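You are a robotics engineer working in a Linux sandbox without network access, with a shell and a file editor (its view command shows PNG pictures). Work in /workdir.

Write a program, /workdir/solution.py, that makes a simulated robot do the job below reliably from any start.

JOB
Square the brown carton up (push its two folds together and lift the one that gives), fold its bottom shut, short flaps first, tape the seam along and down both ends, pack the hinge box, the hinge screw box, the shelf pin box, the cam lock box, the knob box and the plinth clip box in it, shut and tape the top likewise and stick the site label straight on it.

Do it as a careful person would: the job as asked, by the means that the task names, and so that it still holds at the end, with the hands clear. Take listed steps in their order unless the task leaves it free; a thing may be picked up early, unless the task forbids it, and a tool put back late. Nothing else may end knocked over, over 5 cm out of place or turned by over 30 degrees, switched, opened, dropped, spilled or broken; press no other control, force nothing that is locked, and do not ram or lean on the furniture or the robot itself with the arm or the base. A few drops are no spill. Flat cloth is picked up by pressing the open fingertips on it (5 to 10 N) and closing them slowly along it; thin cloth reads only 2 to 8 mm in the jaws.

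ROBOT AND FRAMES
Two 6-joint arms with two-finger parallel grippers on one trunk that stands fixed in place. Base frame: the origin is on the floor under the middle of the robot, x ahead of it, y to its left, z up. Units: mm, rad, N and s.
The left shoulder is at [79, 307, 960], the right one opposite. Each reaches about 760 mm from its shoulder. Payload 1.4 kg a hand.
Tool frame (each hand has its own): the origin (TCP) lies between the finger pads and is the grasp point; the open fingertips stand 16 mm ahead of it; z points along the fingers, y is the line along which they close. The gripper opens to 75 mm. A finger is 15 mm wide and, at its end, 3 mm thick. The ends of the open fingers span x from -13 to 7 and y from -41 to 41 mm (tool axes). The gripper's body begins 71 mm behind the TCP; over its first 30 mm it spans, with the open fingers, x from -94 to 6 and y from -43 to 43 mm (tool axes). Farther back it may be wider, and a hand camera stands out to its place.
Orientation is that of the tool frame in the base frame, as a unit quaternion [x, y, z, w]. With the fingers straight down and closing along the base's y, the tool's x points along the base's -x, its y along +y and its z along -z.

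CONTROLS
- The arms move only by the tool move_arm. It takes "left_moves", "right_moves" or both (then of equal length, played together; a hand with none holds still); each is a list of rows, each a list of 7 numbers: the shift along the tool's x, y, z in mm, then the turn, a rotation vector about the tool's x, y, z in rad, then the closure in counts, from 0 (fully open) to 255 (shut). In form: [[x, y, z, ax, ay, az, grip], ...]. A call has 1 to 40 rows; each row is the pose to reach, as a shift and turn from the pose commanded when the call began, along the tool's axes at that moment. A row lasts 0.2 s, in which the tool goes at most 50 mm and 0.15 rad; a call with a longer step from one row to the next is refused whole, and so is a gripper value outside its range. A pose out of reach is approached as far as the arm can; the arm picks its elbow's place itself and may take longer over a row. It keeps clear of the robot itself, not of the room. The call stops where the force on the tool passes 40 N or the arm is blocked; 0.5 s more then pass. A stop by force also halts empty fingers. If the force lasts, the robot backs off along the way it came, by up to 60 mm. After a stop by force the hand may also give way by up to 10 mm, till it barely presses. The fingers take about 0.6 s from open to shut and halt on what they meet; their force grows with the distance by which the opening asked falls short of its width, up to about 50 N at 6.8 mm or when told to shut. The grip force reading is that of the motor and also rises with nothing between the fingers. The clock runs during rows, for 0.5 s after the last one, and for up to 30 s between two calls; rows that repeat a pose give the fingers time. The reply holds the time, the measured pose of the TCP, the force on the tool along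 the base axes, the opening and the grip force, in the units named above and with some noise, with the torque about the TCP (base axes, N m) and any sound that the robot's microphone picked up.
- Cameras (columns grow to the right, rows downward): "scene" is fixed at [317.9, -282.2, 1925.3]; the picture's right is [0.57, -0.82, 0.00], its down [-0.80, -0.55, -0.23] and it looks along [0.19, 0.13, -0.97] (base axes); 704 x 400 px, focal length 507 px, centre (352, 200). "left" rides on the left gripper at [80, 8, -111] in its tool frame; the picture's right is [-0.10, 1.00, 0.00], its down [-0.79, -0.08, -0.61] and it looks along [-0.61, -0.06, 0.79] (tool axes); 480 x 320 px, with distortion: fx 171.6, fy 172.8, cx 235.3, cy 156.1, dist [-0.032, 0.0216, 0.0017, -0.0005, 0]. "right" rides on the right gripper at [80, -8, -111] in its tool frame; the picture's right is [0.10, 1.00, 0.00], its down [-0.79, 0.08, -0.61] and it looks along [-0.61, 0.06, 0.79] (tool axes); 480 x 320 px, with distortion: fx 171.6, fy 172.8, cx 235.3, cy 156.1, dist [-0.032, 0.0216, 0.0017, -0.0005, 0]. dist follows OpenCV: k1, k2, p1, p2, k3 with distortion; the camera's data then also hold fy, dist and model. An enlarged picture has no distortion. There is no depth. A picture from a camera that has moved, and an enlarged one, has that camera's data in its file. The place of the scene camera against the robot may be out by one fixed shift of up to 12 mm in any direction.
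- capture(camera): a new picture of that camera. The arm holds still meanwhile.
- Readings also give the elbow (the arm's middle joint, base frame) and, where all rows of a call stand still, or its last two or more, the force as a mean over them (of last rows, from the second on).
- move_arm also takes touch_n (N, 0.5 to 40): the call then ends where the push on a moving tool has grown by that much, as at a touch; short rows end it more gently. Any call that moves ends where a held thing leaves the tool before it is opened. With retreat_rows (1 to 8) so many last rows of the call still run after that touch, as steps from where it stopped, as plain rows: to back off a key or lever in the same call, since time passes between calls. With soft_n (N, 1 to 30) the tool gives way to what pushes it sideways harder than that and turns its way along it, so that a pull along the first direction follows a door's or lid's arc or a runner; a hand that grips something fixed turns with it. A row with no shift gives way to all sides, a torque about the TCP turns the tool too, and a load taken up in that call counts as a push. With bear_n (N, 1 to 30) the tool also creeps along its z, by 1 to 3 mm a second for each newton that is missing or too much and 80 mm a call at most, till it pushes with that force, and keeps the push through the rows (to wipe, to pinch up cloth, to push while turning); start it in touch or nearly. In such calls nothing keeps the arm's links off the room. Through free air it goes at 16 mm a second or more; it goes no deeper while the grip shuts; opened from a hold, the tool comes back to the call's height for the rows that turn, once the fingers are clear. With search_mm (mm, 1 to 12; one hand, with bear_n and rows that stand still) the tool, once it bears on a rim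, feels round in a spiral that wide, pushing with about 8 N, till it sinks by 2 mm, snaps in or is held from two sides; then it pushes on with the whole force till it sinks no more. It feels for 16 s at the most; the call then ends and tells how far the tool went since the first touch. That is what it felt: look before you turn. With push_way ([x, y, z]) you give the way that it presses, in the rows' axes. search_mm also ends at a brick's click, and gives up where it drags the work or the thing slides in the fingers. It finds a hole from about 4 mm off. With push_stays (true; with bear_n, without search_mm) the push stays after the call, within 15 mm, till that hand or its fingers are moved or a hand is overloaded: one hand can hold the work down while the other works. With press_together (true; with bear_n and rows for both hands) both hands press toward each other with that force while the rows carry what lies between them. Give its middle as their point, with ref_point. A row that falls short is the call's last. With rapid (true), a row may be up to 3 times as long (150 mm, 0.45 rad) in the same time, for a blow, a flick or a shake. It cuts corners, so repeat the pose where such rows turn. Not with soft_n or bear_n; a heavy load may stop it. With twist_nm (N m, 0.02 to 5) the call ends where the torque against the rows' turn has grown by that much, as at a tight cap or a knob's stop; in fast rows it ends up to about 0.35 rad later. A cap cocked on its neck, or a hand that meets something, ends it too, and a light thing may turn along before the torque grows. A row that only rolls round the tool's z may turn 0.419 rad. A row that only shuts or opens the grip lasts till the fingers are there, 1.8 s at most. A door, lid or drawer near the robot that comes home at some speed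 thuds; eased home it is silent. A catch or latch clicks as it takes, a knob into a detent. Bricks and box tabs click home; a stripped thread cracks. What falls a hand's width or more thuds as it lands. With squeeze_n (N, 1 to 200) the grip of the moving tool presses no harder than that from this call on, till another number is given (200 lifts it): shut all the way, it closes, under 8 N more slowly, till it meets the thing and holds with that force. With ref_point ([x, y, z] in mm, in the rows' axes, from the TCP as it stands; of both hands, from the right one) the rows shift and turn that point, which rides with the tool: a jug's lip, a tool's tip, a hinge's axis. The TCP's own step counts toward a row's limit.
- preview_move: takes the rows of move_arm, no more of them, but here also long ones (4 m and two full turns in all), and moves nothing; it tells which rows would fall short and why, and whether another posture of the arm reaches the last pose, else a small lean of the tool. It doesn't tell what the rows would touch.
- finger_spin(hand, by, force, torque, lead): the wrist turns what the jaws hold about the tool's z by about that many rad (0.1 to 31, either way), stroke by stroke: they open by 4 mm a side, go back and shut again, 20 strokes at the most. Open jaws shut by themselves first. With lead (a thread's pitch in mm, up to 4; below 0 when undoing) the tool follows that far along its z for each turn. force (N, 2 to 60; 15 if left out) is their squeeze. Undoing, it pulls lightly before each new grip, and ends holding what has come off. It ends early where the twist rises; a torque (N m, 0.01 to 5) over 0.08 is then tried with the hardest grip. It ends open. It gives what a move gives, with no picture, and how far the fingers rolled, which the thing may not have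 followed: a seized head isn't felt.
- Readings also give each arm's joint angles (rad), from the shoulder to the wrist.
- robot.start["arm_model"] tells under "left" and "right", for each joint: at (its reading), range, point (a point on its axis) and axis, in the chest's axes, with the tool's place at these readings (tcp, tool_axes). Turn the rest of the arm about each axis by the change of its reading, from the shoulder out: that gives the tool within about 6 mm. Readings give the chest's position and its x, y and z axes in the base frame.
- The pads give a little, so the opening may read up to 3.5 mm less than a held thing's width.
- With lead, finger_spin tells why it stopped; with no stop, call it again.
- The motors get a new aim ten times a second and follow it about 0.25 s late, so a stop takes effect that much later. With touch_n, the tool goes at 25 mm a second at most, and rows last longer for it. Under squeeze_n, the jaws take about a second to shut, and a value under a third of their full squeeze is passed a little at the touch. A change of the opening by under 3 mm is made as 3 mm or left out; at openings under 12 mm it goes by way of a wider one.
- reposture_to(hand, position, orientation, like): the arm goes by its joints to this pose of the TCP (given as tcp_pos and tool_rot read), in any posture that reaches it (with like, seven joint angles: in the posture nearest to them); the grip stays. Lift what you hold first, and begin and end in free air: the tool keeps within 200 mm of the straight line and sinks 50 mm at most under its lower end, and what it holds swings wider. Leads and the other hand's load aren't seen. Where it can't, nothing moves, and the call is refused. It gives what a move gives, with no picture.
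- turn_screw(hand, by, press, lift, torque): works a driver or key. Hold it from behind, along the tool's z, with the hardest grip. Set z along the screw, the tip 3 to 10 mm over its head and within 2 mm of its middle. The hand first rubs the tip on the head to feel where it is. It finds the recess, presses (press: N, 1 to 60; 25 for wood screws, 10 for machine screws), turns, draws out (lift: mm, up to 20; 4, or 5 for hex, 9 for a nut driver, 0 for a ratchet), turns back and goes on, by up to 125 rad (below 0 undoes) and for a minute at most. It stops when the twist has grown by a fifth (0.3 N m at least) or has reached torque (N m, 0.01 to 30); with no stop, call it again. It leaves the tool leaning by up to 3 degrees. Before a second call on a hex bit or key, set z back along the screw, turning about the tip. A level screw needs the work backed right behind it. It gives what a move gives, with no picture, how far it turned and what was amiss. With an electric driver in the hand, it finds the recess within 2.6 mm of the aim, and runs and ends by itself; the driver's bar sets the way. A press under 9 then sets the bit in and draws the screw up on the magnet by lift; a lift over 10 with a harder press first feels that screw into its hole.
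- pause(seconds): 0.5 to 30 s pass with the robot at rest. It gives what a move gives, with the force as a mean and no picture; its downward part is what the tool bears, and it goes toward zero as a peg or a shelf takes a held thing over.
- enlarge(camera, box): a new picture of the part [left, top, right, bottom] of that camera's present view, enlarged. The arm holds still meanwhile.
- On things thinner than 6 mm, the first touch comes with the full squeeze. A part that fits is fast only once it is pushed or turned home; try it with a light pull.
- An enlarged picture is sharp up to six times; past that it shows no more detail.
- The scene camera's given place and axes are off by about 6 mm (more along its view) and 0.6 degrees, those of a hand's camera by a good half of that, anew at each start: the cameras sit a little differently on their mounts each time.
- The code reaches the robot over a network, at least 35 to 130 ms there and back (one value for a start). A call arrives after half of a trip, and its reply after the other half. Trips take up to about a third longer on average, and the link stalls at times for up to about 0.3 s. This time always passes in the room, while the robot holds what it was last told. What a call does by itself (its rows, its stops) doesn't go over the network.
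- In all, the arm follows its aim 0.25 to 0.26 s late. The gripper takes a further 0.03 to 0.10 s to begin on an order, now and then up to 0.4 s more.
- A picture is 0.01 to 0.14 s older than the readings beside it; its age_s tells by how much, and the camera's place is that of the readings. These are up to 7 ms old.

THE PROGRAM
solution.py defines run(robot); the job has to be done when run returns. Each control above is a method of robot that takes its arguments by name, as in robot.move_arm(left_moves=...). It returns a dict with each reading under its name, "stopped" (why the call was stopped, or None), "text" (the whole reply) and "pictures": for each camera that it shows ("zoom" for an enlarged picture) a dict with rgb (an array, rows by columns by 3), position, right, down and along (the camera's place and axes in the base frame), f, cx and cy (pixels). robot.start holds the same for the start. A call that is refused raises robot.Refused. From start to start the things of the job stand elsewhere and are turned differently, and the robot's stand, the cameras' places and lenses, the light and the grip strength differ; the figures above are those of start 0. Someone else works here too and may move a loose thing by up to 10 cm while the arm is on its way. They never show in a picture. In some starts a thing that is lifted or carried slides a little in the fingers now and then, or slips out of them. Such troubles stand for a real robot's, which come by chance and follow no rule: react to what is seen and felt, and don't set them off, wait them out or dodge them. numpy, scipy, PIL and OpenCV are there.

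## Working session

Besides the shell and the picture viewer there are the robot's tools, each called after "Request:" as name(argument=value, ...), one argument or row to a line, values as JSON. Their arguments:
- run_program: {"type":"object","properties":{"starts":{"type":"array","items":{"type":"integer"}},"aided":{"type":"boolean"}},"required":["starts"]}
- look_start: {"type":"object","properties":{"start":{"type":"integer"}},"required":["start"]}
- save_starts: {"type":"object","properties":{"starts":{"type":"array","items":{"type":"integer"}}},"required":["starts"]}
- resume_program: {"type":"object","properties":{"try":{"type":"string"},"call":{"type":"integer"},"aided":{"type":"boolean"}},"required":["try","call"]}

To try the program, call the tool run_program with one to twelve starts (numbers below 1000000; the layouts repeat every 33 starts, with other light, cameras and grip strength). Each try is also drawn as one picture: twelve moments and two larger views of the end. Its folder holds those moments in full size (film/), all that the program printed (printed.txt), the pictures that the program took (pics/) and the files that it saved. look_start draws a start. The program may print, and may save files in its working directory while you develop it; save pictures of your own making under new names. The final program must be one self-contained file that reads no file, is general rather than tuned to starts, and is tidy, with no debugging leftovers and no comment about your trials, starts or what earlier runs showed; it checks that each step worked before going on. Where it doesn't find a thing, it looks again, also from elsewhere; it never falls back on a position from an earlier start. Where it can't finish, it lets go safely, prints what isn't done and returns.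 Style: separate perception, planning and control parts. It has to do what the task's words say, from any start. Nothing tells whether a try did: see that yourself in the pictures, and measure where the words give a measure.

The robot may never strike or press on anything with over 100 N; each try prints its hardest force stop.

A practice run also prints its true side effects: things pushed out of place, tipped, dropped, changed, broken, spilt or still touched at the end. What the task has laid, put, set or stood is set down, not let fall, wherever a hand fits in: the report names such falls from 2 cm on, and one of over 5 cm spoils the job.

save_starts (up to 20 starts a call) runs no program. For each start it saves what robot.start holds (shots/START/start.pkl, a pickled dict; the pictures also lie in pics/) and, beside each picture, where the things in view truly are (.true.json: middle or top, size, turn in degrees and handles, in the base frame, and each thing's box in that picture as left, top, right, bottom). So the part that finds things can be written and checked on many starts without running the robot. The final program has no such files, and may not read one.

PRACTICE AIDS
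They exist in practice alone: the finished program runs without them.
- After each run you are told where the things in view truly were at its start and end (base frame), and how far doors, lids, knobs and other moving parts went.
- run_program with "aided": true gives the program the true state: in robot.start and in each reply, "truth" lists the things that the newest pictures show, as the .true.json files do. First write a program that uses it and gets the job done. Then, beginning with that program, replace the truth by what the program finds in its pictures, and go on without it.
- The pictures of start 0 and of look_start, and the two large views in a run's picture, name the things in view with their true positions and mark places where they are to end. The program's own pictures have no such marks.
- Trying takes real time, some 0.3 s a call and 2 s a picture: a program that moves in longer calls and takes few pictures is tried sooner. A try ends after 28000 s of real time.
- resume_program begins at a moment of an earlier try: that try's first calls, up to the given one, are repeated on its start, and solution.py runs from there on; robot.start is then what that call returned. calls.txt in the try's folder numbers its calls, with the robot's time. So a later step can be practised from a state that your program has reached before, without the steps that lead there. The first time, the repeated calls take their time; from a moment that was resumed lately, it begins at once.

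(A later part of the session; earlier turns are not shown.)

```bash
cd /workdir/dev; cat d_vision.py e_things.py
```

```text
# ======================================================================================
# Perception: pictures, colours and the fitting of shapes to them
# ======================================================================================

class View:
    """A picture with its camera; white is the colour that the table has in it."""

    def __init__(self, picture, camera="scene", read=None):
        self.camera, self.read = camera, read
        self.rgb = np.ascontiguousarray(picture["rgb"], np.uint8)
        axes = np.column_stack([picture["right"], picture["down"], picture["along"]])
        self.pose = self.told = Pose(picture["position"], Rotation.from_matrix(axes).as_matrix())
        self.f = vec(picture["f"], picture.get("fy", picture["f"]))
        self.centre = vec(picture["cx"], picture["cy"]) - 0.5
        self.size = vec(self.rgb.shape[1], self.rgb.shape[0])
        self.white = vec(150, 150, 150)
        self.hidden = np.zeros(self.rgb.shape[:2], np.float32)

    def project(self, points):
        local = self.pose.inv() @ points
        return self.centre + self.f * local[..., :2] / np.maximum(local[..., 2:], 10.0)

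    def mm_per_pixel(self, points):
        return np.maximum((points - self.pose.p) @ self.pose.R[:, 2], 10.0) / self.f[0]

    def rays(self, pixels):
        flat = (np.asarray(pixels, float) - self.centre) / self.f
        return np.concatenate([flat, np.ones(flat.shape[:-1] + (1,))], -1) @ self.pose.R.T

    def at_height(self, pixels, z):
        rays = self.rays(pixels)
        return self.pose.p + rays * (z - self.pose.p[2]) / rays[..., 2:]

    def box_round(self, points):
        """The part of the picture, in its own proportions, that holds these points."""
        pixels = self.project(np.asarray(points, float))
        low, high = np.clip(pixels.min(0), 0, self.size), np.clip(pixels.max(0), 0, self.size)
        half = self.size / 2 * float(np.clip(((high - low) / self.size).max(), 1 / 6, 1))
        middle = np.clip((low + high) / 2, half, self.size - half)
        return np.concatenate([middle - half, middle + half]).round()

    def hide(self, parts):
        """Mark as not seen what the hull of each group of balls covers."""
        for balls in parts:
            ahead = balls[(self.pose.inv() @ balls[:, :3])[:, 2] > balls[:, 3]]
            rims = [Pose.aimed(ball[:3], ball[:3] - self.pose.p, self.pose.R[:, 0]) @ ring(ball[3] + 2)
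                    for ball in ahead]
            if rims:
                fill_hull(self.hidden, self.project(np.vstack(rims)))

    def tone(self):
        """Redness, blueness and lightness against the table."""
        logs = np.log((cv2.GaussianBlur(self.rgb.astype(np.float32), (0, 0), 0.7) + 8) / (self.white + 8))
        return logs[..., 0] - logs[..., 1], logs[..., 2] - logs[..., 1], logs[..., 1]

    def likeness(self, *colours):
        """From 0 to 1: how much each pixel looks like one of these colours."""
        red, blue, light = self.tone
        found = []
        for colour in colours:
            grey = ramp(np.hypot(red, blue), 0.2, 0.1)
            if colour == "black":
                found.append(grey * ramp(light, -0.5, -0.9))
            elif colour == "white":
                found.append(grey * ramp(light, 0.0, 0.25))
            else:
                against = (red + 1j * blue) / complex(*COLOURS[colour])
                found.append(ramp(against.real, 0.25, 0.75) * ramp(against.real, 1.9, 1.5)
                             * ramp(np.abs(np.angle(against)), 0.4, 0.2))
        return np.max(found, 0).astype(np.float32)


COLOURS = {"brown": (0.19, -0.26), "blue": (-0.2, 0.34), "red": (0.69, -0.06), "yellow": (0.165, -0.83),
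           "green": (-0.245, -0.235), "orange": (0.54, -0.44), "amber": (0.385, -0.67), "scarlet": (0.94, -0.08)}


def ramp(values, none, full):
    return np.clip((values - none) / (full - none), 0, 1)


def fill_hull(image, pixels, value=1.0):
    corners = np.clip(np.round(pixels * 8), -1e5, 1e5).astype(np.int32)
    cv2.fillConvexPoly(image, cv2.convexHull(corners), value, shift=3)


def sample(image, pixels, outside=0.0):
    """The image's values at a table of pixel places."""
    pixels = np.asarray(pixels, np.float32)
    return cv2.remap(image, pixels[..., 0], pixels[..., 1], cv2.INTER_LINEAR, borderValue=outside)


def plane_grid(frame, half, step):
    """Points of a frame's xy plane: rows follow y and columns x."""
    x, y = np.meshgrid(*(np.arange(-round(h / step), round(h / step) + 1) * step for h in half))
    return frame @ np.stack([x, y, np.zeros_like(x)], -1)


def layers(solids):
    """Convex solids cut into a few level layers: the height of each, and the outlines in it."""
    clouds = [np.vstack([(solid[:, None] * share + solid * (1 - share)).reshape(-1, 3) for share in (0, 0.2, 0.4)])
              for solid in solids]
    low, high = np.vstack(solids)[:, 2].min() - 0.1, np.vstack(solids)[:, 2].max() + 0.1
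    bounds = np.linspace(low, high, 1 + int(np.clip((high - low) / 12, 1, 6)))
    for bottom, top in zip(bounds, bounds[1:]):
        parts = [cloud[(cloud[:, 2] >= bottom) & (cloud[:, 2] <= top), :2] for cloud in clouds]
        yield (bottom + top) / 2, [cv2.convexHull(part.astype(np.float32))[:, 0] for part in parts if len(part)]


def search_shape(sights, solids, centre, half, yaws, step):
    """Scored level frames, best first, at which the solids cover much evidence and have little round them."""
    span = int(np.linalg.norm(np.vstack(solids)[:, :2], axis=1).max() / step) + 5
    scores = []
    for height, outlines in layers(solids):
        points = plane_grid(Pose(centre + EZ * height), np.add(half, span * step), step)
        votes = voters = 0
        for view, evidence in sights:
            pixels = view.project(points)
            seen = 1 - sample(view.hidden, pixels, 1.0)
            votes, voters = votes + seen * (sample(evidence, pixels) - 0.4), voters + seen
        votes = votes / np.maximum(voters, max(1.0, len(sights) / 3))
        scores.append([])
        for yaw in yaws:
            inside = np.zeros((2 * span + 1,) * 2, np.float32)
            for outline in outlines:
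                fill_hull(inside, outline @ turn(EZ, yaw)[:2, :2].T / step + span)
            around = cv2.dilate(inside, np.ones((7, 7), np.uint8)) - inside
            kernel = inside / max(inside.sum(), 1) - 0.5 * around / max(around.sum(), 1)
            scores[-1].append(cv2.filter2D(votes, -1, kernel, borderType=cv2.BORDER_CONSTANT)[span:-span, span:-span])
    found = []
    for yaw, table in zip(yaws, np.mean(scores, 0)):
        _, score, _, place = cv2.minMaxLoc(table)
        shift = (place - (vec(*table.shape[::-1]) - 1) / 2) * step
        found.append((score, Pose.flat(*(centre[:2] + shift), centre[2], yaw)))
    return sorted(found, key=lambda entry: -entry[0])


class Marks:
    """Points along the outline of convex solids, and where the evidence ends near each of them."""

    def __init__(self, view, evidence, solids, reach, spacing):
        self.view = view
        corners = np.vstack(solids)
        pixels, cover = view.project(corners), np.zeros_like(view.hidden)
        ends, shares, first = [(0, 1)], [0.5], 0
        for solid in solids:
            own = pixels[first:first + len(solid)]
            fill_hull(cover, own)
            hull = cv2.convexHull(own.astype(np.float32), returnPoints=False)[:, 0] + first
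            for a, b in zip(hull, np.roll(hull, -1)):
                length = np.linalg.norm(pixels[b] - pixels[a]) * view.mm_per_pixel(corners[a])
                count = min(round(length / spacing), 60)
                ends += [(a, b)] * count
                shares += [(k + 0.5) / count for k in range(count)]
            first += len(solid)
        self.ends, self.shares = np.array(ends), np.array(shares)[:, None]
        points = self.points(corners)
        along = pixels[self.ends[:, 1]] - pixels[self.ends[:, 0]]
        normals = along[:, ::-1] * (1, -1) / (np.linalg.norm(along, axis=1, keepdims=True) + 1e-9)
        marks, scale = view.project(points), view.mm_per_pixel(points)[:, None]
        offsets = np.arange(-reach - 4, reach + 4.1, 0.5)
        lines = marks[:, None] + (normals / scale)[:, None] * offsets[:, None]
        covered = sample(view.hidden, lines, 1.0) > 0.1
        keep = (sample(cover, (marks + 2.5 * normals)[None])[0] < 0.5) & (scale[:, 0] * view.f[0] > 40)
        keep &= ~covered[:, np.abs(offsets) <= 3].any(1) & (np.arange(len(keep)) > 0)
        falls = -ndimage.gaussian_filter1d(sample(evidence, lines), 2.5, axis=1, order=1) * 6.3
        falls[ndimage.maximum_filter1d(covered, 9, axis=1)] = 0
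        peaks = falls * (falls == ndimage.maximum_filter1d(falls, 5, axis=1))
        best = np.argmax(peaks * (1 - 0.5 * np.abs(offsets) / (reach + 2)), axis=1)[keep]
        crest = np.maximum(falls[keep] - 0.7 * falls[keep, best, None], 1e-9) * (np.abs(offsets - offsets[best, None]) < 3)
        self.ends, self.shares, self.normals = self.ends[keep], self.shares[keep], (normals * scale)[keep]
        self.found = np.sum(lines[keep] * crest[..., None], 1) / crest.sum(1, keepdims=True)
        self.strong = falls[keep, best] > 0.25

    def points(self, corners):
        return corners[self.ends[:, 0]] * (1 - self.shares) + corners[self.ends[:, 1]] * self.shares

    def misses(self, corners):
        """How many millimetres the outline of these corners lies outside each clear edge."""
        return np.sum((self.view.project(self.points(corners)) - self.found) * self.normals, 1)[self.strong]


Fit = collections.namedtuple("Fit", "values agreement spread")


def fit_shape(sights, solids_of, values, leeway, reaches=(10, 5, 3), spacing=8.0):
    """Adjust a shape's values till its outline lies on the evidence in each (view, evidence) pair.

    The fit tells the share of the visible outline that agrees, and how well each value is known.
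    """
    start = values = np.array(values, float)
    leeway = np.array(leeway, float)
    for reach in reaches:
        solids = solids_of(values)
        marks = [Marks(view, evidence, solids, reach, spacing) for view, evidence in sights]

        def misses(trial):
            corners = np.vstack(solids_of(trial))
            return np.concatenate([mark.misses(corners) for mark in marks])

        missed = misses(values)
        slopes = np.column_stack([misses(values + nudge) - missed for nudge in np.diag(leeway) / 100]) * 100
        step, knowledge = robust_step(slopes, missed, (values - start) / leeway, max(1.0, reach / 4))
        values = values + step * leeway
    agreeing = np.sum(np.abs(misses(values)) < 2.5) / max(sum(len(mark.strong) for mark in marks), 12)
    return Fit(values, agreeing, np.sqrt(np.diag(np.linalg.inv(knowledge))) * leeway)


def robust_step(slopes, misses, strays, tolerance):
    """The step that removes the misses, outliers aside, and keeps the values near their prior."""
    step = np.zeros(len(strays))
    for widening in (4, 2, 1, 1):
        weights = 0.25 / (1 + ((misses + slopes @ step) / (tolerance * widening)) ** 2)
        knowledge = slopes.T @ (slopes * weights[:, None]) + np.eye(len(step))
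        step = -np.linalg.solve(knowledge, slopes.T @ (weights * misses) + strays)
    return step, knowledge


# ======================================================================================
# Perception: the things of the job
# ======================================================================================

TABLE_HEIGHT = 740.0


class Thing:
    """Something on the table. Its place is a level frame on the table, or None while unknown."""

    colours = ()
    spacing, grid, enough = 4.0, 3.0, 0.45

    def __init__(self, name, solids=()):
        self.name, self.shape, self.place = name, list(solids), None

    def solids(self):
        """Convex solids, as corners in the frame of its place, that make up what is seen of it."""
        return self.shape

    def corners(self):
        return self.place @ np.vstack(self.solids())

    def blocks(self):
        corners = np.vstack(self.solids())
        return [Block(self.place, corners.min(0), corners.max(0))]

    def supposed(self, **changes):
        """A copy of it as it would be after these changes."""
        twin = copy.copy(self)
        vars(twin).update(changes)
        return twin

    def evidence(self, view):
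        return view.likeness(*self.colours)

    def fit(self, sights, frame):
        def solids_of(values):
            return [Pose.flat(*values[:2], frame.p[2], values[2]) @ solid for solid in self.solids()]
        return fit_shape(sights, solids_of, (*frame.p[:2], frame.yaw), (30, 30, 0.5), spacing=self.spacing)

    def adopt(self, values, height):
        self.place = Pose.flat(*values[:2], height, values[2])

    def sights(self, views):
        return [(view, self.evidence(view)) for view in views]

    def spot(self, views, centre, half, yaws):
        """Search a wide part of the table and take the best match as its rough place; False if there is none."""
        score, place = search_shape(self.sights(views), self.solids(), centre, half, yaws, 1.5 * self.grid)[0]
        self.place = place if score > 0.0 else None
        self.last = round(score, 2)  # dev
        return self.place is not None

    def locate(self, views, centre, half, yaws):
        """Search the views round a point of the table; True if it was clearly made out there."""
        sights = self.sights(views)
        found = search_shape(sights, self.solids(), centre, half, yaws, self.grid)
        fits = [self.fit(sights, frame) for score, frame in found[:3] if score > 0.05]
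        self.last = [round(float(x), 2) for x in (found[0][0], *[fit.agreement for fit in fits])]  # dev
        fits = [fit for fit in fits if fit.agreement > self.enough and fit.spread[:2].max() < 2.0]
        if fits:
            self.adopt(max(fits, key=lambda fit: fit.agreement).values, centre[2])
        return bool(fits)


class Box(Thing):
    """A small printed box with rounded edges; x lies along its length."""

    KINDS = (("knob box", "black", (76, 46, 38)), ("hinge box", "blue", (78, 52, 36)),
             ("cam lock box", "green", (74, 50, 34)), ("plinth clip box", "orange", (68, 44, 34)),
             ("hinge screw box", "red", (70, 46, 32)), ("shelf pin box", "yellow", (62, 42, 28)))

    def __init__(self, name, colour, size):
        super().__init__(name, [cuboid((-0.5,) * 3, (0.5,) * 3) * np.subtract(size, 1.5) + EZ * size[2] / 2])
        self.lookalikes = []
        self.colours, (self.length, self.width, self.height) = (colour,), size

    def evidence(self, view):
        """Its colour, with the gaps that its print leaves filled."""
        colour = super().evidence(view)
        for corners in self.lookalikes:
            fill_hull(colour, view.project(corners), 0.0)
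        filled = np.zeros_like(colour)
        for outline in cv2.findContours((colour > 0.6).astype(np.uint8), cv2.RETR_EXTERNAL, cv2.CHAIN_APPROX_SIMPLE)[0]:
            middle, radius = cv2.minEnclosingCircle(outline)
            if radius * view.mm_per_pixel(view.at_height(middle, TABLE_HEIGHT + 30)) < 70:
                fill_hull(filled, outline[:, 0], 0.8)
        return np.maximum(colour, filled)


class Carton(Thing):
    """The carton. In its own frame y runs along the seam and z toward the end being worked on.

    While it lies, that end faces the robot. Its spread is the angle between its walls, and its
    flaps are the angles of the left, right, near and far flap of that end.
    """

    HALF_LENGTH, HALF_WIDTH, HALF_HEIGHT, FLAP = 122.0, 87.0, 51.0, 85.0
    colours = ("brown",)
    spacing, grid = 8.0, 5.0

    def __init__(self):
        super().__init__("carton")
        self.lying, self.other_end_shut = True, False
        self.spread, self.flaps = 2 * DEG, np.zeros(4)
        self.doubt = np.full(5, 0.01)

    def depth(self):
        """From the middle of its walls to its other end."""
        return self.HALF_HEIGHT + (2 if self.other_end_shut else self.FLAP)

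    def middle(self):
        """Its own frame, in that of its place."""
        if self.lying:
            return Pose((0, 0, 4 + 85 * math.sin(self.spread)), turn(EY, -math.pi / 2))
        return Pose((0, 0, self.depth()))

    def base(self):
        """While it lies: the frame under the middle of the wall that rests on the table."""
        return self.place.stepped((0, 85 * math.cos(self.spread), 0))

    def top(self):
        """While it stands: the frame at the middle of the long flaps' creases."""
        return self.place.stepped((0, 0, self.depth() + self.HALF_HEIGHT))

    def panels(self):
        """Each wall with its two flaps: their frames in that of its place, and two corners of each."""
        sine = math.sin(self.spread)
        across, along = vec(2 + 84 * sine, -85 * math.cos(self.spread), 0), EY * (120 + sine)
        for centre, half, height, flap in zip((along, -along, -across, across), (across, -across, along, -along),
                                              (47, 47, 51, 51), self.flaps):
            wall, width = self.middle() @ Pose.aimed(centre, EZ, half), np.linalg.norm(half)
            leaf = (3 - width, -2, 0), (width - 3, 2, self.FLAP)
            yield wall, (-width, -2, -height), (width, 2, height)
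            yield wall @ Pose((0, 0, height), turn(EX, flap)), *leaf
            yield wall @ Pose((0, 0, -height), turn(EX, math.pi / (1 + self.other_end_shut))), *leaf

    def solids(self):
        return [frame @ cuboid(low, high) for frame, low, high in self.panels()]

    def blocks(self):
        return [Block(self.place @ frame, low, high) for frame, low, high in self.panels()]

    def balls(self):
        """Small balls all over its board, in the base frame."""
        grids = [self.place @ frame @ list(itertools.product(np.linspace(low[0], high[0], 7), [0], np.linspace(low[2], high[2], 3)))
                 for frame, low, high in self.panels()]
        return balls_at(np.vstack(grids), 3.0)

    def fit(self, sights, frame):
        def solids_of(values):
            place = Pose.flat(*values[:2], frame.p[2], values[2])
            return [place @ solid for solid in self.supposed(spread=values[3], flaps=values[4:]).solids()]
        return fit_shape(sights, solids_of, (*frame.p[:2], frame.yaw, self.spread, *self.flaps),
                         (30, 30, 0.3, *self.doubt), (20, 12, 6, 3), self.spacing)

    def adopt(self, values, height):
        super().adopt(values, height)
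        self.spread, self.flaps = values[3], values[4:]


class Gun(Thing):
    """The tape gun, lying on its side; x runs from its handle to its head."""

    MIDDLE_HEIGHT, HANDLE_Y = 30.0, -20.0
    ROLL, ROLL_RADIUS, ROLLER, ROLLER_RADIUS = vec(31.5, 5, 0), 53.0, vec(136, -55.5, 0), 12.0
    WEIGHT, BALANCE = 4.6, vec(10, 0, 0)
    colours = ("scarlet", "amber")
    spacing, grid = 6.0, 4.0

    def __init__(self):
        roll = np.vstack([ring(self.ROLL_RADIUS, 24) + self.ROLL + EZ * z for z in (6, 54.5)])
        super().__init__("tape gun", [roll, cuboid((-156, -31, 18), (-31, -9, 45))])

    def frame(self):
        return self.place.stepped((0, 0, self.MIDDLE_HEIGHT))

    def load(self, frame):
        """The gun as the load of a hand in whose tool frame it has this frame."""
        balls = [balls_at(ring(26, 6) + self.ROLL, 33), balls_at([self.ROLLER + EZ * z for z in (-16, 0, 16)], 14),
                 [(100, -35, -8, 20)], balls_at([(x, self.HANDLE_Y, 0) for x in range(-50, -150, -30)], 18)]
        return Load(placed(frame, np.vstack(balls)), self.WEIGHT, frame @ self.BALANCE)

    def blocks(self):
        return [Block(self.place, (-158, -32, 0), (-20, 0, 46)), Block(self.place, (-20, -45, 0), (82, 57, 58)),
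                Block(self.place, (80, -70, 0), (150, -20, 58))]


class Label(Thing):
    """The site label on its feeder; x runs along it, away from its free end."""

    LENGTH, WIDTH, HEIGHT = 114.0, 76.0, 75.0
    FEEDER = (-34, -61, 0), (86, 61, 75)
    enough = 0.5

    def __init__(self):
        super().__init__("site label", [cuboid((-57, -38, self.HEIGHT), (57, 38, self.HEIGHT + 0.3))])

    def evidence(self, view):
        """White paper, with its print filled in."""
        red, blue, light = view.tone
        paper = ramp(light, -0.45, 0.15) * ramp(np.hypot(red, blue), 0.25, 0.15)
        size = 2 * round(3.0 / view.mm_per_pixel(view.at_height(view.size / 2, 800))) + 1
        return cv2.morphologyEx(paper.astype(np.float32), cv2.MORPH_CLOSE, np.ones((min(size, 21),) * 2, np.uint8))

    def blocks(self):
        return [Block(self.place, *self.FEEDER), Block(self.place, (-57, -38, 70), (0, 38, 76))]


class Card(Thing):
    """The leaning instruction card, known by its brown drawings; x points to its back."""

    LEAN = Pose((0, 0, 0), turn(EY, 27 * DEG))
    DRAWINGS = ((148, 226), (49, 234), (-52, 237), (-151, 239), (148, 142), (49, 145), (-52, 135), (100, 53), (-102, 49))
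    grid = 4.0

    def __init__(self):
        disc = Pose.aimed((0, 0, 0), EX, EY) @ ring(28)
        super().__init__("instruction card", [self.LEAN @ (disc + (0, y, z)) for y, z in self.DRAWINGS])

    def evidence(self, view):
        red, blue, _ = view.tone
        return (ramp(red, 0.02, 0.06) * ramp(blue, -0.03, -0.09)).astype(np.float32)

    def blocks(self):
        return [Block(self.place @ self.LEAN, (-5, -215, 0), (60, 215, 302))]


def table_colour(views, height):
    """The colour of the table: the commonest light grey where the work lies."""
    colours = []
    for view in views:
        pixels = view.project(plane_grid(Pose((500, -170, height)), (130, 420), 6))
        colours.append(sample(view.rgb, pixels)[sample(view.hidden, pixels, 1.0) < 0.1].astype(float))
    colours = np.vstack(colours)
    return np.median(colours[(np.ptp(colours, axis=1) < 0.27 * colours.max(1)) & (colours.max(1) > 60)], 0)


def table_edge(views, height, things):
    """The x of the table's near edge: the line, near the nearest thing, at which plain table ends in most views."""
    nearest = min(thing.corners()[:, 0].min() + 35 * isinstance(thing, Carton) for thing in things)
    points = plane_grid(Pose((nearest - 45, -150, height)), (55, 450), 2)
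    steps = np.zeros(points.shape[1])
    for view in views:
        pixels, hidden = view.project(points), view.hidden.copy()
        for thing in things:
            fill_hull(hidden, view.project(thing.corners()))
        red, blue, light = tone = np.array([sample(part.astype(np.float32), pixels) for part in view.tone])
        plain = ndimage.minimum_filter1d(sample(hidden, pixels, 1.0) < 0.1, 9, axis=1)
        plain &= np.roll((np.hypot(red, blue) < 0.08) & (np.abs(light) < 0.4), -5, axis=1)
        change = np.sum(np.clip(ndimage.gaussian_filter1d(tone, 1.0, axis=2, order=1), -0.03, 0.03) * plain, 1)
        steps += np.sqrt(np.linalg.norm(change, axis=0))
    return points[0, np.argmax(steps), 0]


class World:
    """What is known of the table and the things on it."""

    STAND = (Block(Pose(), (-70, -410, 800), (170, 410, 892)), Block(Pose(), (-70, -35, 800), (0, 35, 1800)),
             Block(Pose(), (5, 245, 870), (115, 355, 990)), Block(Pose(), (5, -355, 870), (115, -245, 990)))

    def __init__(self):
        self.height, self.edge = TABLE_HEIGHT, 170.0
        self.carton, self.gun, self.label, self.card = Carton(), Gun(), Label(), Card()
        self.boxes = [Box(*kind) for kind in Box.KINDS]
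        self.surveyed = False

    def things(self):
        return [thing for thing in (self.carton, self.gun, self.label, self.card, *self.boxes) if thing.place]

    def blocks(self, *without):
        """Everything that the arms have to keep clear of; before the survey, all that might be there."""
        table, names = Pose((0, 0, self.height)), [thing.name for thing in without]
        blocks = [Block(table, (170, -1100, -60), (1100, 700, 0 if self.surveyed else 95)), *self.STAND]
        if not self.card.place:
            blocks += [Block(table, (580, -600, 0), (1000, 150, 280))]
        return blocks + [block for thing in self.things() if thing.name not in names for block in thing.blocks()]
```

```bash
cd /workdir/dev; cat f_calibration.py m_rig.py n_lookout.py
```

```text
# ======================================================================================
# Perception: bringing the cameras and the arms into agreement
# ======================================================================================

class Calibration:
    """Finds the errors of both arms and the scene camera that make all views show the things alike.

    The unknowns, each in units of its expected spread, are the arms' errors, the scene camera's
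    drift, the table's height, the things' places, and a little play of its own for every view.
    """

    def __init__(self, arms, views, things, earlier=None):
        self.arms, self.views, self.things = arms, views, things
        self.first_places = [thing.place for thing in things]
        spreads = {side: Arm.ERROR_SPREAD for side in SIDES}
        spreads.update(scene=np.repeat((0.7 * DEG, 9.0), 3), height=vec(8.0))
        spreads.update({thing: vec(40, 40, 0.1) for thing in things})
        spreads.update({view: np.repeat((0.1 * DEG, 0.8), 3) / (1 if view.camera in SIDES else 30) for view in views})
        ends = np.cumsum([len(spread) for spread in spreads.values()])
        self.slots = {key: slice(end - len(spread), end) for (key, spread), end in zip(spreads.items(), ends)}
        self.spread = np.concatenate(list(spreads.values()))
        self.values = np.zeros(len(self.spread))
        for key in (*SIDES, "scene", "height") if earlier else ():
            self.values[self.slots[key]] = earlier.values[earlier.slots[key]]
        self.evidence = {(view, thing): thing.evidence(view) for view in views for thing in things}
        self.twists, self.drift, self.height = {}, Pose(), TABLE_HEIGHT

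    def solve(self, rough_reaches):
        """Returns, for each hand, the number of its views that agree well with the result."""
        self.apply()
        for half in rough_reaches:
            self.improve([self.rough_marks(view, thing, half) for view, thing in self.evidence], 6.0)
        for reach in (12, 7, 4, 3):
            pairs = [self.fine_marks(view, thing, reach) for view, thing in self.evidence]
            self.improve(pairs, max(1.0, reach / 4))
        close = collections.Counter()
        for pair in pairs:
            close[pair[0]] += np.sum(np.abs(self.equations(*pair)[1]) < 1.5)
        return {side: sum(view.camera == side and count > 60 for view, count in close.items()) for side in SIDES}

    def apply(self):
        self.height = TABLE_HEIGHT + self.values[self.slots["height"]][0]
        for side in SIDES:
            self.arms[side].set_errors(self.values[self.slots[side]])
        for thing, place in zip(self.things, self.first_places):
            x, y, yaw = self.values[self.slots[thing]]
            thing.place = Pose.flat(place.p[0] + x, place.p[1] + y, self.height, place.yaw + yaw)
        for view in self.views:
            if view.camera in SIDES:
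                pose, self.twists[view] = self.arms[view.camera].camera(view.read, view.told)
            else:
                pose = displaced(view.told, self.values[self.slots["scene"]])
                self.drift = pose @ view.told.inv()
                self.twists[view] = frame_twists(Pose(pose.p))
            view.pose = pose @ displaced(Pose(), self.values[self.slots[view]])

    def rough_marks(self, view, thing, half):
        """Where a search finds the middle of a thing, as two marks; none if it isn't plain to see."""
        middle, count = np.vstack(thing.solids()).mean(0), 0
        found = thing.place
        if sample(view.hidden, view.project(thing.place @ middle)[None, None], 1.0)[0, 0] < 0.5:
            score, found = search_shape([(view, self.evidence[view, thing])], thing.solids(), thing.place.p,
                                        (half, half), [thing.place.yaw], thing.grid)[0]
            count = 2 * (score > 0.4)
        normals = np.eye(2)[:count] * view.mm_per_pixel(thing.place @ middle)
        return view, thing, np.tile(middle, (count, 1)), normals, np.tile(view.project(found @ middle), (count, 1))

    def fine_marks(self, view, thing, reach):
        solids = thing.solids()
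        marks = Marks(view, self.evidence[view, thing], [thing.place @ solid for solid in solids], reach, thing.spacing)
        strong = marks.strong
        return view, thing, marks.points(np.vstack(solids))[strong], marks.normals[strong], marks.found[strong]

    def equations(self, view, thing, own_points, normals, found):
        """How the marks' misses change with each unknown, and the misses."""
        points = thing.place @ own_points
        local = view.pose.inv() @ points
        flat = normals * view.f / local[:, 2:]
        ways = np.column_stack([flat, -np.sum(flat * local[:, :2], 1) / local[:, 2]]) @ view.pose.R.T
        wrenches = np.hstack([np.cross(points, ways), ways])
        slopes = np.zeros((len(points), len(self.values)))
        slopes[:, self.slots[view.camera]] = -wrenches @ self.twists[view].T
        slopes[:, self.slots[view]] = -wrenches @ frame_twists(view.pose).T
        slopes[:, self.slots[thing]] = wrenches @ frame_twists(Pose(thing.place.p))[[3, 4, 2]].T
        slopes[:, self.slots["height"]] = ways[:, 2:]
        return slopes * self.spread, np.sum((view.project(points) - found) * normals, 1)

    def improve(self, pairs, tolerance):
        slopes, misses = zip(*(self.equations(*pair) for pair in pairs))
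        step, _ = robust_step(np.vstack(slopes), np.concatenate(misses), self.values / self.spread, tolerance)
        self.values = self.values + step * self.spread
        self.apply()


# ======================================================================================
# Control: the robot's calls in terms of real poses in the base frame
# ======================================================================================

class Hand:
    """What one hand was told and what it reads."""

    def __init__(self, side):
        self.side, self.arm = side, Arm(side)
        self.read = self.told = self.aim = self.gap = None
        self.opening, self.load, self.in_step = OPEN, Load(), False

    @property
    def at(self):
        return self.arm.real(self.read)

    def push(self, part=TIP):
        """The force that a part of the hand exerts, judged by how far the soft arm is held off its aim."""
        return self.arm.push(self.read, self.told, part, self.load)

    def shape(self):
        """Balls that cover the hand and its load, in the tool frame."""
        return np.vstack([hand_balls(self.gap), self.load.balls])

    def balls(self):
        return arm_balls(self.arm, self.arm.joints(self.read) + self.arm.offsets, self.shape())


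class Rig:
    """Turns paths of the hands into the robot's calls."""

    ROW_TIME = 0.2

    def __init__(self, robot):
        self.robot, self.heard = robot, []
        self.hands = {side: Hand(side) for side in SIDES}
        self.left, self.right = self.hands.values()
        self.note(robot.start)
        for hand in self.hands.values():
            hand.told = hand.aim = hand.read

    def note(self, reply):
        for side, hand in self.hands.items():
            hand.read = Pose(reply[side + "_tcp_pos"], Rotation.from_quat(reply[side + "_tool_rot"]).as_matrix())
            hand.gap = reply[side + "_finger_gap"]
        for sounds in re.findall("heard: (.*)", reply["text"]):
            self.heard += sounds.split(", ")
        return reply

    def move(self, speed=200.0, spin=0.6, settle=0, left=None, right=None, **options):
        """Go through waypoints, each a step, a pose or an opening; False if it was stopped."""
        paths = {hand: self._waypoints(hand, path)
                 for hand, path in ((self.left, left), (self.right, right)) if path is not None}
        rows = self._rows(paths, speed, spin)
        for hand in rows:
            rows[hand] += rows[hand][-1:] * settle
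            allowed = min(-0.03, hand.arm.room(hand.aim) - 0.01)
            if any(hand.arm.room(pose) < max(allowed, -0.5) for pose, _ in rows[hand]):
                raise Trouble(f"the {hand.side} hand cannot reach that far")
        while any(rows.values()):
            count = min(self._rows_in_one_call(hand, rows[hand]) for hand in rows)
            if not self._play({hand: rows[hand][:count] for hand in rows}, options):
                return False
            rows = {hand: rows[hand][count:] for hand in rows}
        return True

    @staticmethod
    def _waypoints(hand, path):
        points = [(hand.aim, hand.opening)]
        for goal in path if isinstance(path, list) else [path]:
            aim, opening = points[-1]
            if isinstance(goal, (Pose, Step)):
                step = Step(goal) if isinstance(goal, Pose) else goal
                aim, goal = hand.arm.aim(step, hand.load), step.opening
            points.append((aim, opening if goal is None else goal))
        return points

    def _rows(self, paths, speed, spin):
        """Cut the hands' paths into rows of equal time, keeping the hands in step."""
        count = max(map(len, paths.values()))
        paths = {hand: path + path[-1:] * (count - len(path)) for hand, path in paths.items()}
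        times = [0.0]
        for k in range(1, count):
            gaps = np.array([path[k - 1][0].gap(path[k][0]) for path in paths.values()])
            needed = (gaps / (speed, spin)).max() / self.ROW_TIME
            times.append(times[-1] + (needed if needed > 1e-6 else 1.0))
        rows = {hand: [] for hand in paths}
        for place in np.interp(np.linspace(0, times[-1], math.ceil(times[-1]) + 1)[1:], times, range(count)):
            k = max(1, math.ceil(place - 1e-9))
            for hand, path in paths.items():
                rows[hand].append((path[k - 1][0].toward(path[k][0], place - k + 1), path[k][1]))
        return rows

    @staticmethod
    def _rows_in_one_call(hand, rows):
        for count, (pose, _) in enumerate(rows[:40]):
            if hand.aim.gap(pose)[1] > 2.0:
                return count
        return min(40, len(rows))

    def _play(self, rows, options):
        told = {hand: [hand.arm.reading(pose) for pose, _ in steps] for hand, steps in rows.items()}
        moves = {}
        for hand, steps in rows.items():
            shifts = [hand.told.inv() @ pose for pose in told[hand]]
            moves[hand.side + "_moves"] = [[*shift.p.tolist(), *rotvec(shift.R).tolist(), self._closure(opening)]
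                                           for shift, (_, opening) in zip(shifts, steps)]
        try:
            reply = self.note(self.robot.move_arm(**moves, **options))
        except self.robot.Refused as refusal:
            raise Trouble(f"a move was refused: {refusal}") from refusal
        news = " ".join(line for line in reply["text"].split("\n") if re.search("^stopped in|out of reach", line))
        last_row = re.search(r"row (\d+)", news)
        for hand, steps in rows.items():
            last = min(int(last_row[1]), len(steps)) - 1 if last_row else -1
            (hand.aim, hand.opening), hand.told = steps[last], told[hand][last]
        if not (reply["stopped"] or news):
            return True
        for hand in [self.hands[side] for side in re.findall("(left|right) hand", news)] or rows:
            hand.told, hand.aim, hand.in_step = hand.read, hand.at, False
        return False

    @staticmethod
    def _closure(opening):
        return round(255 * (1 - min(max(opening / OPEN, 0), 1)))

    def travel(self, hand, step, blocks, speed=220.0):
        """Go through free air to a step, round the blocks and the other arm."""
        opening = hand.opening if step.opening is None else step.opening
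        shape = hand.shape() if opening == hand.opening else np.vstack([hand.shape(), hand_balls(opening)])
        obstacles = Obstacles(blocks, self.hands[other(hand.side)].balls())
        for margin in (22.0, 35.0):
            way = plan_way(hand.arm, hand.at, step.pose, shape, obstacles, margin)
            if way is None:
                raise Trouble(f"there is no free way for the {hand.side} hand")
            if self.move(speed, **{hand.side: [Step(pose, opening) for pose in way]}):
                return self.get_in_step(hand)
        raise Trouble(f"the {hand.side} hand was stopped on its way")

    def get_in_step(self, hand):
        """After a stop the robot's own aim is only roughly known; a move by the joints sets it anew."""
        if not hand.in_step:
            with contextlib.suppress(self.robot.Refused):
                self.note(self.robot.reposture_to(hand=hand.side, position=hand.told.p.tolist(),
                                                  orientation=Rotation.from_matrix(hand.told.R).as_quat().tolist()))
                hand.in_step = True


# ======================================================================================
# Control: looking
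# ======================================================================================

class Lookout:
    """Takes the pictures and keeps the world up to date with them."""

    ASIDE = {"left": (75, -15, 115, 65, 0, 0), "right": (-100, -15, 115, 65, 0, 0)}
    SURVEY_POSTURES = {
        "left": ((-5, 10, 100, 10, -45, 105), (-60, 0, 145, 15, 50, 100), (-10, -10, 90, 75, 0, 15),
                 (-30, 10, 70, 80, -20, -15), (-35, -10, 100, 55, -20, -55), (-50, 10, 105, 15, 5, -100),
                 (-15, 10, 130, -15, -50, -95), (20, 0, 120, 80, -50, -105)),
        "right": ((-70, 10, 115, 55, 60, 95), (-25, -10, 145, 65, 65, 85), (-5, 10, 135, -30, 70, 100),
                  (55, -10, 130, 20, -15, 65), (15, 10, 100, 45, 0, -10), (75, -5, 145, 75, -65, -55),
                  (55, 10, 90, 70, -20, -105), (-5, -5, 125, -15, 60, -85))}
    ANY_YAW, SLIGHT_YAW = np.arange(0, 180, 15) * DEG, np.arange(-48, 49, 8) * DEG

    def __init__(self, rig, world):
        self.rig, self.world, self.drift, self.whites = rig, world, Pose(), {}
        self.wide = {camera: View(picture, camera) for camera, picture in rig.robot.start["pictures"].items()}
        self.seats = {side: hand.read.inv() @ self.wide[side].told for side, hand in rig.hands.items()}

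    def whole(self, camera):
        """The camera's whole view as it is placed now, without a new picture."""
        wide = self.wide[camera]
        wide.pose = self.rig.hands[camera].at @ self.seats[camera] if camera in SIDES else self.drift @ wide.told
        return wide

    def view(self, camera, points=None):
        """A new picture of the part of a camera's view that holds these points."""
        wide, hand = self.whole(camera), self.rig.hands.get(camera)
        box = (0, 0, *wide.size) if points is None else wide.box_round(points)
        reply = self.rig.robot.enlarge(camera=camera, box=[int(value) for value in box])
        view = View(reply["pictures"]["zoom"], camera, hand and hand.read)
        view.pose = hand.arm.camera(hand.read, view.told)[0] if hand else self.drift @ view.told
        view.white = self.whites.get(camera, view.white)
        for each in self.rig.hands.values():
            parts = arm_parts(each.arm, each.arm.joints(each.read) + each.arm.offsets, each.at, each.gap)
            view.hide(parts[:3] if each is hand else parts + [placed(each.at, each.load.balls)])
        return view

    def region(self, centre, half, height):
        return cuboid((-half[0], -half[1], 0), (*half, height)) + centre

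    def step_aside(self, hand):
        self.rig.travel(hand, Step(hand.arm.chain(vec(*self.ASIDE[hand.side]) * DEG)[1]), self.world.blocks())

    def searches(self):
        """For each thing, the middle and half size of the part of the table to search, and its yaws."""
        world, z = self.world, self.world.height
        searches = {box: (vec(480, 140, z), (290, 300), self.ANY_YAW) for box in world.boxes}
        searches[world.carton] = (vec(460, -280, z), (200, 220), self.SLIGHT_YAW)
        searches[world.gun] = (vec(500, -610, z), (220, 200), self.SLIGHT_YAW)
        searches[world.label] = (vec(620, 60, z), (180, 220), self.SLIGHT_YAW)
        searches[world.card] = (vec(700, -220, z), (250, 250), self.SLIGHT_YAW / 2)
        return searches

    def survey(self):
        """Look at the table from above and from both hands, calibrate, and locate everything."""
        rig, world = self.rig, self.world
        for hand in (rig.right, rig.left):
            self.step_aside(hand)
        self.whites["scene"] = table_colour([self.view("scene")], world.height)
        overviews = [self.view("scene", self.region((x, y, world.height), half, 60))
                     for x, y, half in ((480, 140, (270, 270)), (480, -400, (280, 370)), (740, -220, (260, 400)))]
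        close = {side: self.tour(hand) for side, hand in rig.hands.items()}
        self.make_out(overviews + close["left"] + close["right"])
        for hand in rig.hands.values():
            hand.aim = hand.arm.real(hand.told)
        world.surveyed = True

    def tour(self, hand):
        """Pictures of the table from a hand in a round of postures."""
        views = []
        for posture in self.SURVEY_POSTURES[hand.side]:
            self.rig.travel(hand, Step(hand.arm.chain(vec(*posture) * DEG)[1]), self.world.blocks())
            self.rig.note(self.rig.robot.pause(seconds=0.5))
            views.append(self.view(hand.side))
        self.step_aside(hand)
        self.whites[hand.side] = table_colour(views, self.world.height)
        for view in views:
            view.white = self.whites[hand.side]
        return views

    def make_out(self, views):
        """Calibrate on the plainest things, find the others, and calibrate again on all of them."""
        world, searches = self.world, self.searches()
        arms = {side: hand.arm for side, hand in self.rig.hands.items()}
        dark_box, *bright_boxes = world.boxes
        plainest = [thing for thing in (world.carton, *bright_boxes) if thing.spot(views, *searches[thing])]
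        first = Calibration(arms, views, plainest)
        first.solve((75, 20))
        world.height = first.height
        for thing in (world.carton, world.gun, world.label, *world.boxes):
            if thing is dark_box:
                dark_box.lookalikes = [world.label.place @ cuboid(*Label.FEEDER)]
            if not thing.spot(views, *self.searches()[thing]):
                raise Trouble(f"the {thing.name} is nowhere to be seen")
        final = Calibration(arms, views, [world.carton, world.gun, world.label, *world.boxes], first)
        self.last = final.solve((25,))
        if min(self.last.values()) < 5:
            raise Trouble("the cameras do not agree on what lies on the table")
        self.drift, world.height = final.drift, final.height
        world.card.spot(views, *self.searches()[world.card])
        world.edge = table_edge(views, world.height, world.things())
```

```bash
cd /workdir/dev; cat devtools.py dry.py build.py off.py t.py mklay.py exp/k2.py show.sh ed.py
```

```text
# ---------------- development aids (not part of the final program) ----------------
import pickle, json, time, sys, io, zlib
np.set_printoptions(precision=1, suppress=True, linewidth=170)
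_LOG = []; DRY = False; STRICT = False; _G = globals()
def log(*a):
    _LOG.append(' '.join(f'{x:.2f}' if isinstance(x, float) else str(x) for x in a))
    with open('log.txt', 'w') as f: f.write('\n'.join(_LOG) + '\n')
def I(v): return ','.join(str(int(round(x))) for x in v)

class Spy:
    def __init__(self, robot, n0=0):
        self._r = robot; self.n = n0; self.Refused = robot.Refused; self.start = robot.start
        self.truth = {t['name']: t for t in robot.start.get('truth', [])}; self.fresh = list(self.truth); self.clock = 0
    def __getattr__(self, name):
        f = getattr(self._r, name)
        def call(**k):
            r = f(**k); self.n += 1
            self.clock = r.get('clock', self.clock)
            if r.get('truth'):
                self.truth.update({t['name']: t for t in r['truth']}); self.fresh = [t['name'] for t in r['truth']]
            extra = [l for l in r['text'].split('\n') if not l.startswith(('clock', 'left_', 'right_', 'chest', 'taken', 'left joints', 'right joints', 'stops so far'))]
            if extra and name not in ('enlarge',): log('   !!', self.n, ' | '.join(extra).replace('; the commanded pose is now the measured one','').replace(', approached as far as the arm can',''))
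            if r.get('stopped') and STRICT: raise RuntimeError(r['stopped'])
            return r
        return call

class _P(pickle.Pickler):
    def persistent_id(self, o):
        if isinstance(o, type) and _G.get(o.__name__) is o and o.__name__ != 'Rotation': return o.__name__
        if isinstance(o, Spy): return 'ROBOT'
def dumps(o):
    b = io.BytesIO(); _P(b).dump(o); return zlib.compress(b.getvalue(), 3)
def loads(b, robot=None):
    class U(pickle.Unpickler):
        def persistent_load(self, k): return robot if k == 'ROBOT' else _G[k]
    return U(io.BytesIO(zlib.decompress(b))).load()

def checkpoint(job, name):
    job.rig.note(job.rig.robot.pause(seconds=0.5))
    for v in job.eyes.wide.values(): v.rgb = None
    with open(f'cp_{name}.pkl', 'wb') as f: f.write(dumps((job.rig.robot.n, job)))
    log('== checkpoint', name, 'call', job.rig.robot.n, f't{job.rig.robot.clock:.0f}')

def begin(robot):
    spy = Spy(robot)
    if not RESUME: job = Job(spy)
    else: spy.n, job = loads(RESUME, spy)
    _G['JOB'] = job
    return job

def st(tag, sides=SIDES):
    rig = JOB.rig
    log(f'[{rig.robot.n}] {tag}', *[f'| {s[0]} tip {I(h.at @ TIP)} lag {I(h.at.p - h.aim.p)} push {I(h.push())} g{h.gap:.1f}' for s, h in rig.hands.items() if s in sides])

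def zoom(centre, radius, camera='scene'):
    v = JOB.eyes.whole(camera); c = np.array(centre, float)
    return JOB.eyes.view(camera, [c + v.pose.R[:, 1] * radius, c - v.pose.R[:, 1] * radius])

def carton_truth():
    r = JOB.rig.robot; T = r.truth; out = []
    for n in sorted(r.fresh):
        t = T[n]
        if n == 'brown carton': out.append(f"carton {I(t['centre'])} yaw {t['yaw']} tilt {t['tilt']}")
        elif 'carton' in n and 'now' in t and (abs(t['now']) > 1.5): out.append(''.join(w[0] for w in n.split()[2:]) + f" {t['now']:.0f}")
    if out: log('    truth:', ', '.join(out))
# dry.py: run /workdir/solution.py against an ideal robot (no physics)
import pickle,sys,os,numpy as np
os.chdir('/tmp'); G={}; exec(compile(open('/workdir/solution.py').read(),'/workdir/solution.py','exec'),G)
Pose,Rotation,SIDES=G['Pose'],G['Rotation'],G['SIDES']
class Fake:
    class Refused(Exception): pass
    def __init__(s):
        s.start=pickle.load(open(f'/workdir/shots/{sys.argv[1] if len(sys.argv)>1 else 7}/start.pkl','rb')); s.pics=s.start['pictures']; s.clock=0
        s.P={h:Pose(s.start[h+'_tcp_pos'],Rotation.from_quat(s.start[h+'_tool_rot']).as_matrix()) for h in SIDES}; s.g={h:0 for h in SIDES}
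        if G['RESUME']:
            H=G['loads'](G['RESUME'])[1].rig.hands; s.P={h:H[h].told for h in SIDES}; s.g={h:255-H[h].opening*3.4 for h in SIDES}
        s.start.update(s.r())
    def r(s):
        d=dict(stopped=None,text='clock',clock=s.clock)
        for h in SIDES: d.update({h+'_tcp_pos':s.P[h].p,h+'_tool_rot':Rotation.from_matrix(s.P[h].R).as_quat(),h+'_contact_force':[0,0,0],h+'_moment':[0,0,0],h+'_finger_gap':75*(1-s.g[h]/255)})
        return d
    def move_arm(s,**k):
        for h in SIDES:
            if h+'_moves' in k:
                P=[Pose()]+[Pose(r[:3],G['spun'](r[3:6])) for r in k[h+'_moves']]; g=np.max([a.gap(b) for a,b in zip(P,P[1:])],0); assert g[0]<50 and g[1]<.15,g
                r=k[h+'_moves'][-1]; s.P[h]=s.P[h]@P[-1]; s.g[h]=r[6]; n=len(k[h+'_moves'])
        s.clock+=n*.2+.6; return s.r()
    def reposture_to(s,hand,position,orientation): s.P[hand]=Pose(position,Rotation.from_quat(orientation).as_matrix()); return s.r()
    def pause(s,seconds): return s.r()
    def capture(s,camera): return dict(pictures=s.pics,text='clock')
    def enlarge(s,camera,box): return dict(pictures={'zoom':s.pics[camera]},text='clock')
G['DRY']=True
G['log']=lambda *a: print(*[f'{x:.2f}' if isinstance(x,float) else x for x in a]) if str(a[0]).strip().startswith(('??','plan')) else None
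f=Fake(); G['run'](f); print('dry ok',round(f.clock),'s')
import sys,glob
# usage: build.py exp.py [checkpoint.pkl]   |  build.py final
parts=sorted(glob.glob('/workdir/dev/[a-z]_*.py'))
src=''.join(open(p).read() for p in parts)
if sys.argv[1]=='final':
    src=''.join(l for l in src.splitlines(True) if not l.rstrip().endswith('# dev'))
else:
    src+=open('/workdir/dev/devtools.py').read()+'\nRESUME = %r\n'%(open(sys.argv[2],'rb').read() if len(sys.argv)>2 else None)+open(sys.argv[1]).read()
compile(src,'solution.py','exec')
open('/workdir/solution.py','w').write(src)
# offline helpers
import glob,json,pickle,os,sys,time
for _p in sorted(glob.glob('/workdir/dev/[a-z]_*.py')): exec(compile(open(_p).read(),_p,'exec'))
np.set_printoptions(precision=1, suppress=True, linewidth=170)
def I(v): return ','.join(str(int(round(x))) for x in v)
def load(path):
    j=json.load(open(path[:-4]+'.json')); j['rgb']=cv2.imread(path)[...,::-1]
    return View(j)
def rect(v,frame,ur,vr,res,grid=10):
    """picture of the frame's xy plane: x to the right, y down"""
    us=np.arange(ur[0],ur[1],res);vs=np.arange(vr[0],vr[1],res)
    U,V=np.meshgrid(us,vs); px=v.project(frame@np.stack([U,V,U*0],-1)).astype('f4')
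    im=cv2.remap(v.rgb[...,::-1].copy(),px[...,0],px[...,1],cv2.INTER_CUBIC)
    if grid:
      for u in range(int(math.ceil(ur[0]/grid))*grid,int(ur[1]),grid):
        for w in range(int(math.ceil(vr[0]/grid))*grid,int(vr[1]),grid):
            c=(int(round((u-ur[0])/res)),int(round((w-vr[0])/res)))
            big=u%(5*grid)==0 and w%(5*grid)==0
            cv2.circle(im,c,2 if big else 1,(0,0,255) if big else (255,80,0),-1)
            if big: cv2.putText(im,f'{u},{w}',(c[0]+2,c[1]-3),0,0.35,(0,200,0),1)
    return im
def stack(ims,cols):
    h=max(i.shape[0] for i in ims); w=max(i.shape[1] for i in ims)
    M=np.zeros((-(-len(ims)//cols)*h,cols*w,3),np.uint8)
    for k,i in enumerate(ims): M[k//cols*h:k//cols*h+i.shape[0],k%cols*w:k%cols*w+i.shape[1]]=i
    return M
def truth(s):
    T={}
    for c in ('left','right','scene'): T.update({t['name']:t for t in json.load(open(f'/workdir/shots/{s}/pics/000_{c}.true.json'))['things']})
    return T
def flat_truth(s):
    T=truth(s)
    if 'brown carton' in T: t=T['brown carton']; return Pose.flat(*t['centre'][:2],740,(t['yaw']+90)*DEG)
    for n,off in (('back wall',170),('left wall',-35)):
        if 'brown carton '+n in T:
            t=T['brown carton '+n]; a=t['axis']; return Pose.flat(*t['centre'][:2],740,math.atan2(-a[1],-a[0])).stepped((0,off,0))
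    t=T['brown carton inside']; return Pose.flat(*t['top'][:2],740,(t['yaw']+90)*DEG).stepped((45,0,0))
exec(compile(open('/workdir/dev/devtools.py').read(),'devtools','exec'))
if 'Job' not in globals():
    class Job: pass
def views(s,run='051'): return loads(open(f'/workdir/runs/{run}_start{s}/views.pkl','rb').read())
def overlay(v,things=(),scale=1.0,hid=True):
    im=v.rgb[...,::-1].copy()
    if hid: im[v.hidden>0.5]=(im[v.hidden>0.5]*0.7+np.array([70,0,70])).clip(0,255)
    for t in things:
        if t.place:
            for s in t.solids():
                p=v.project(t.place@s)
                if np.abs(p).max()<5000: cv2.polylines(im,[cv2.convexHull((p*8).round().astype(np.int32))],True,(0,255,0),1,cv2.LINE_AA,3)
    return cv2.resize(im,None,fx=scale,fy=scale,interpolation=cv2.INTER_AREA)
from off import *
def err(t,T,s):
    if t.name=='carton': P=flat_truth(s).stepped((0,-85,0))
    else:
        n={'tape gun':'red tape gun','instruction card':'leaflet'}.get(t.name,t.name)
        if n not in T: return '?'+I(t.place.p)+f' {t.place.yaw/DEG:.0f}'
        P=Pose.flat(*T[n]['centre'][:2],740,(T[n]['yaw']+(0 if n=='red tape gun' else 90))*DEG)
    d=(P.inv()@t.place).p if not isinstance(t,Box) else t.place.p-P.p
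    return f'{d[0]:.1f},{d[1]:.1f},{wrap(t.place.yaw-P.yaw,math.pi)/DEG:.1f}°'
if __name__=='__main__':
  for s in map(int,sys.argv[1:]):
    job,V,T=views(s); w=job.world=job.eyes.world=World(); V=V[1:]; t0=time.time()
    try: job.eyes.make_out(V)
    except Trouble as e: print(s,e)
    print(s,f'{time.time()-t0:.0f}s z{w.height:.1f}',*[t.name[:7]+' '+err(t,T,s)+f' ({t.last})' for t in w.things()],f'edge {w.edge:.0f}',sep=' | ')
    open(f'/tmp/cal{s}.pkl','wb').write(dumps((job,V,T)))
    e=Thing('e',[cuboid((0,-700,0),(0.1,400,0.1))]); e.place=Pose((w.edge,0,w.height))
    cv2.imwrite(f'/tmp/o{s}.png',np.hstack([overlay(V[1],w.things()+[e],0.8),overlay(V[12],w.things()+[e])[:,100:]]))
from off import *
W={};ims=[]
for s in range(20):
    T=truth(s); w=World(); w.carton.place=flat_truth(s).stepped((0,-85,0))
    if s in (0,4,6,7,9,11,18): T=loads(open(f'/tmp/cal{s}.pkl','rb').read())[2]
    for b in w.boxes:
        if b.name in T: b.place=Pose.flat(*T[b.name]['centre'][:2],740,(T[b.name]['yaw']+90)*DEG)
    t=T['site label']; w.label.place=Pose.flat(*t['centre'][:2],740,(t['yaw']+90)*DEG)
    class R: start=pickle.load(open(f'/workdir/shots/{s}/start.pkl','rb'))
    rig=Rig(R); V=[View(R.start['pictures'][c],c) for c in ('scene','right','left')]
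    for v in V:
        for h in rig.hands.values():
            p=arm_parts(h.arm,h.arm.joints(h.read),h.read,75); v.hide(p[:3] if h.side==v.camera else p)
        v.white=table_colour([v],740)
    L=[t for t in (w.carton,w.label,*w.boxes[1:]) if t.place]
    c=Calibration({k:h.arm for k,h in rig.hands.items()},V[:1],L)
    for t in L: c.spread[c.slots[t]]=(0.1,0.1,0.001)
    c.spread[c.slots['height']]=0.01; c.solve((40,))
    if 'red tape gun' in T: g=T['red tape gun']; w.gun.place=Pose.flat(*g['centre'][:2],740,g['yaw']*DEG).stepped((4.5,3.5,0))
    else: w.gun.spot(V[:2],vec(500,-610,740),(220,200),Lookout.SLIGHT_YAW)
    if 'leaflet' in T: t=T['leaflet']; w.card.place=Pose.flat(*t['centre'][:2],740,(t['yaw']+90)*DEG).stepped((-93,0,0))
    else: w.card.spot(V[:2],vec(700,-250,740),(250,280),Lookout.SLIGHT_YAW/2)
    w.edge={9:230,18:200}.get(s) or table_edge(V[:1],740,w.things()); w.surveyed=True; W[s]=w
    fr=Pose.aimed((0,0,740),-EZ,-EY); im=rect(V[0],fr,(-560,1000),(-1000,-120),4,0)
    px=lambda P:(((fr.inv()@P)[:,:2]+(560,1000))/4).astype(np.int32)
    for t in w.things(): cv2.polylines(im,[cv2.convexHull(px(t.corners() if t is not w.card else t.place@cuboid((0,-210,0),(1,210,0))))],True,(0,255,0))
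    cv2.polylines(im,[px(np.array([(w.edge,500,0),(w.edge,w.gun.place.p[1]-150,0),(900,w.gun.place.p[1]-150,0)]))],False,(0,0,255)); cv2.putText(im,str(s),(5,20),0,.7,(0,255,255),2); ims.append(im)
    print(s,*[f'{I(t.place.p[:2])}/{t.place.yaw/DEG:.0f}' for t in (w.carton,w.gun,w.card)],round(w.edge),len(w.things()),end=' ; ')
open('layouts.pkl','wb').write(dumps(W)); cv2.imwrite('/tmp/m.png',stack(ims,4))
class Job:
    def __init__(s,robot): s.rig=Rig(robot); s.world=World(); s.eyes=Lookout(s.rig,s.world)
def run(robot):
    job=begin(robot); V=[]; view=Lookout.view
    def spy(s,*a): V.append(view(s,*a)); return V[-1]
    Lookout.view=spy
    def stop(*a): raise Trouble('x')
    Lookout.discover=stop
    try: job.eyes.survey()
    except Trouble as e: log(e)
    open('views.pkl','wb').write(dumps((job,V,job.rig.robot.truth)))
#!/bin/bash
# show.sh [cols] [scale] [pattern]
cd /workdir; R=$(ls -d runs/* | tail -1); echo $R; cat $R/log.txt; tail -5 $R/printed.txt; python3 montage.py /tmp/m.png ${1:-4} ${2:-0.65} $R/pics/${3:-*_zoom}.png
class F:
    def __init__(s,n): s.n='/workdir/dev/'+n; s.s=open(s.n).read()
    def __enter__(s): return s
    def __exit__(s,t,*a):
        if t is None: open(s.n,'w').write(s.s)
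    def sub(s,a,b,new):
        i=s.s.index(a); j=s.s.index(b,i) if b else len(s.s); s.s=s.s[:i]+new+s.s[j:]
    def rep(s,a,b,n=1):
        assert s.s.count(a)>=1 and (n==0 or s.s.count(a)==n),(s.s.count(a),a); s.s=s.s.replace(a,b)
```

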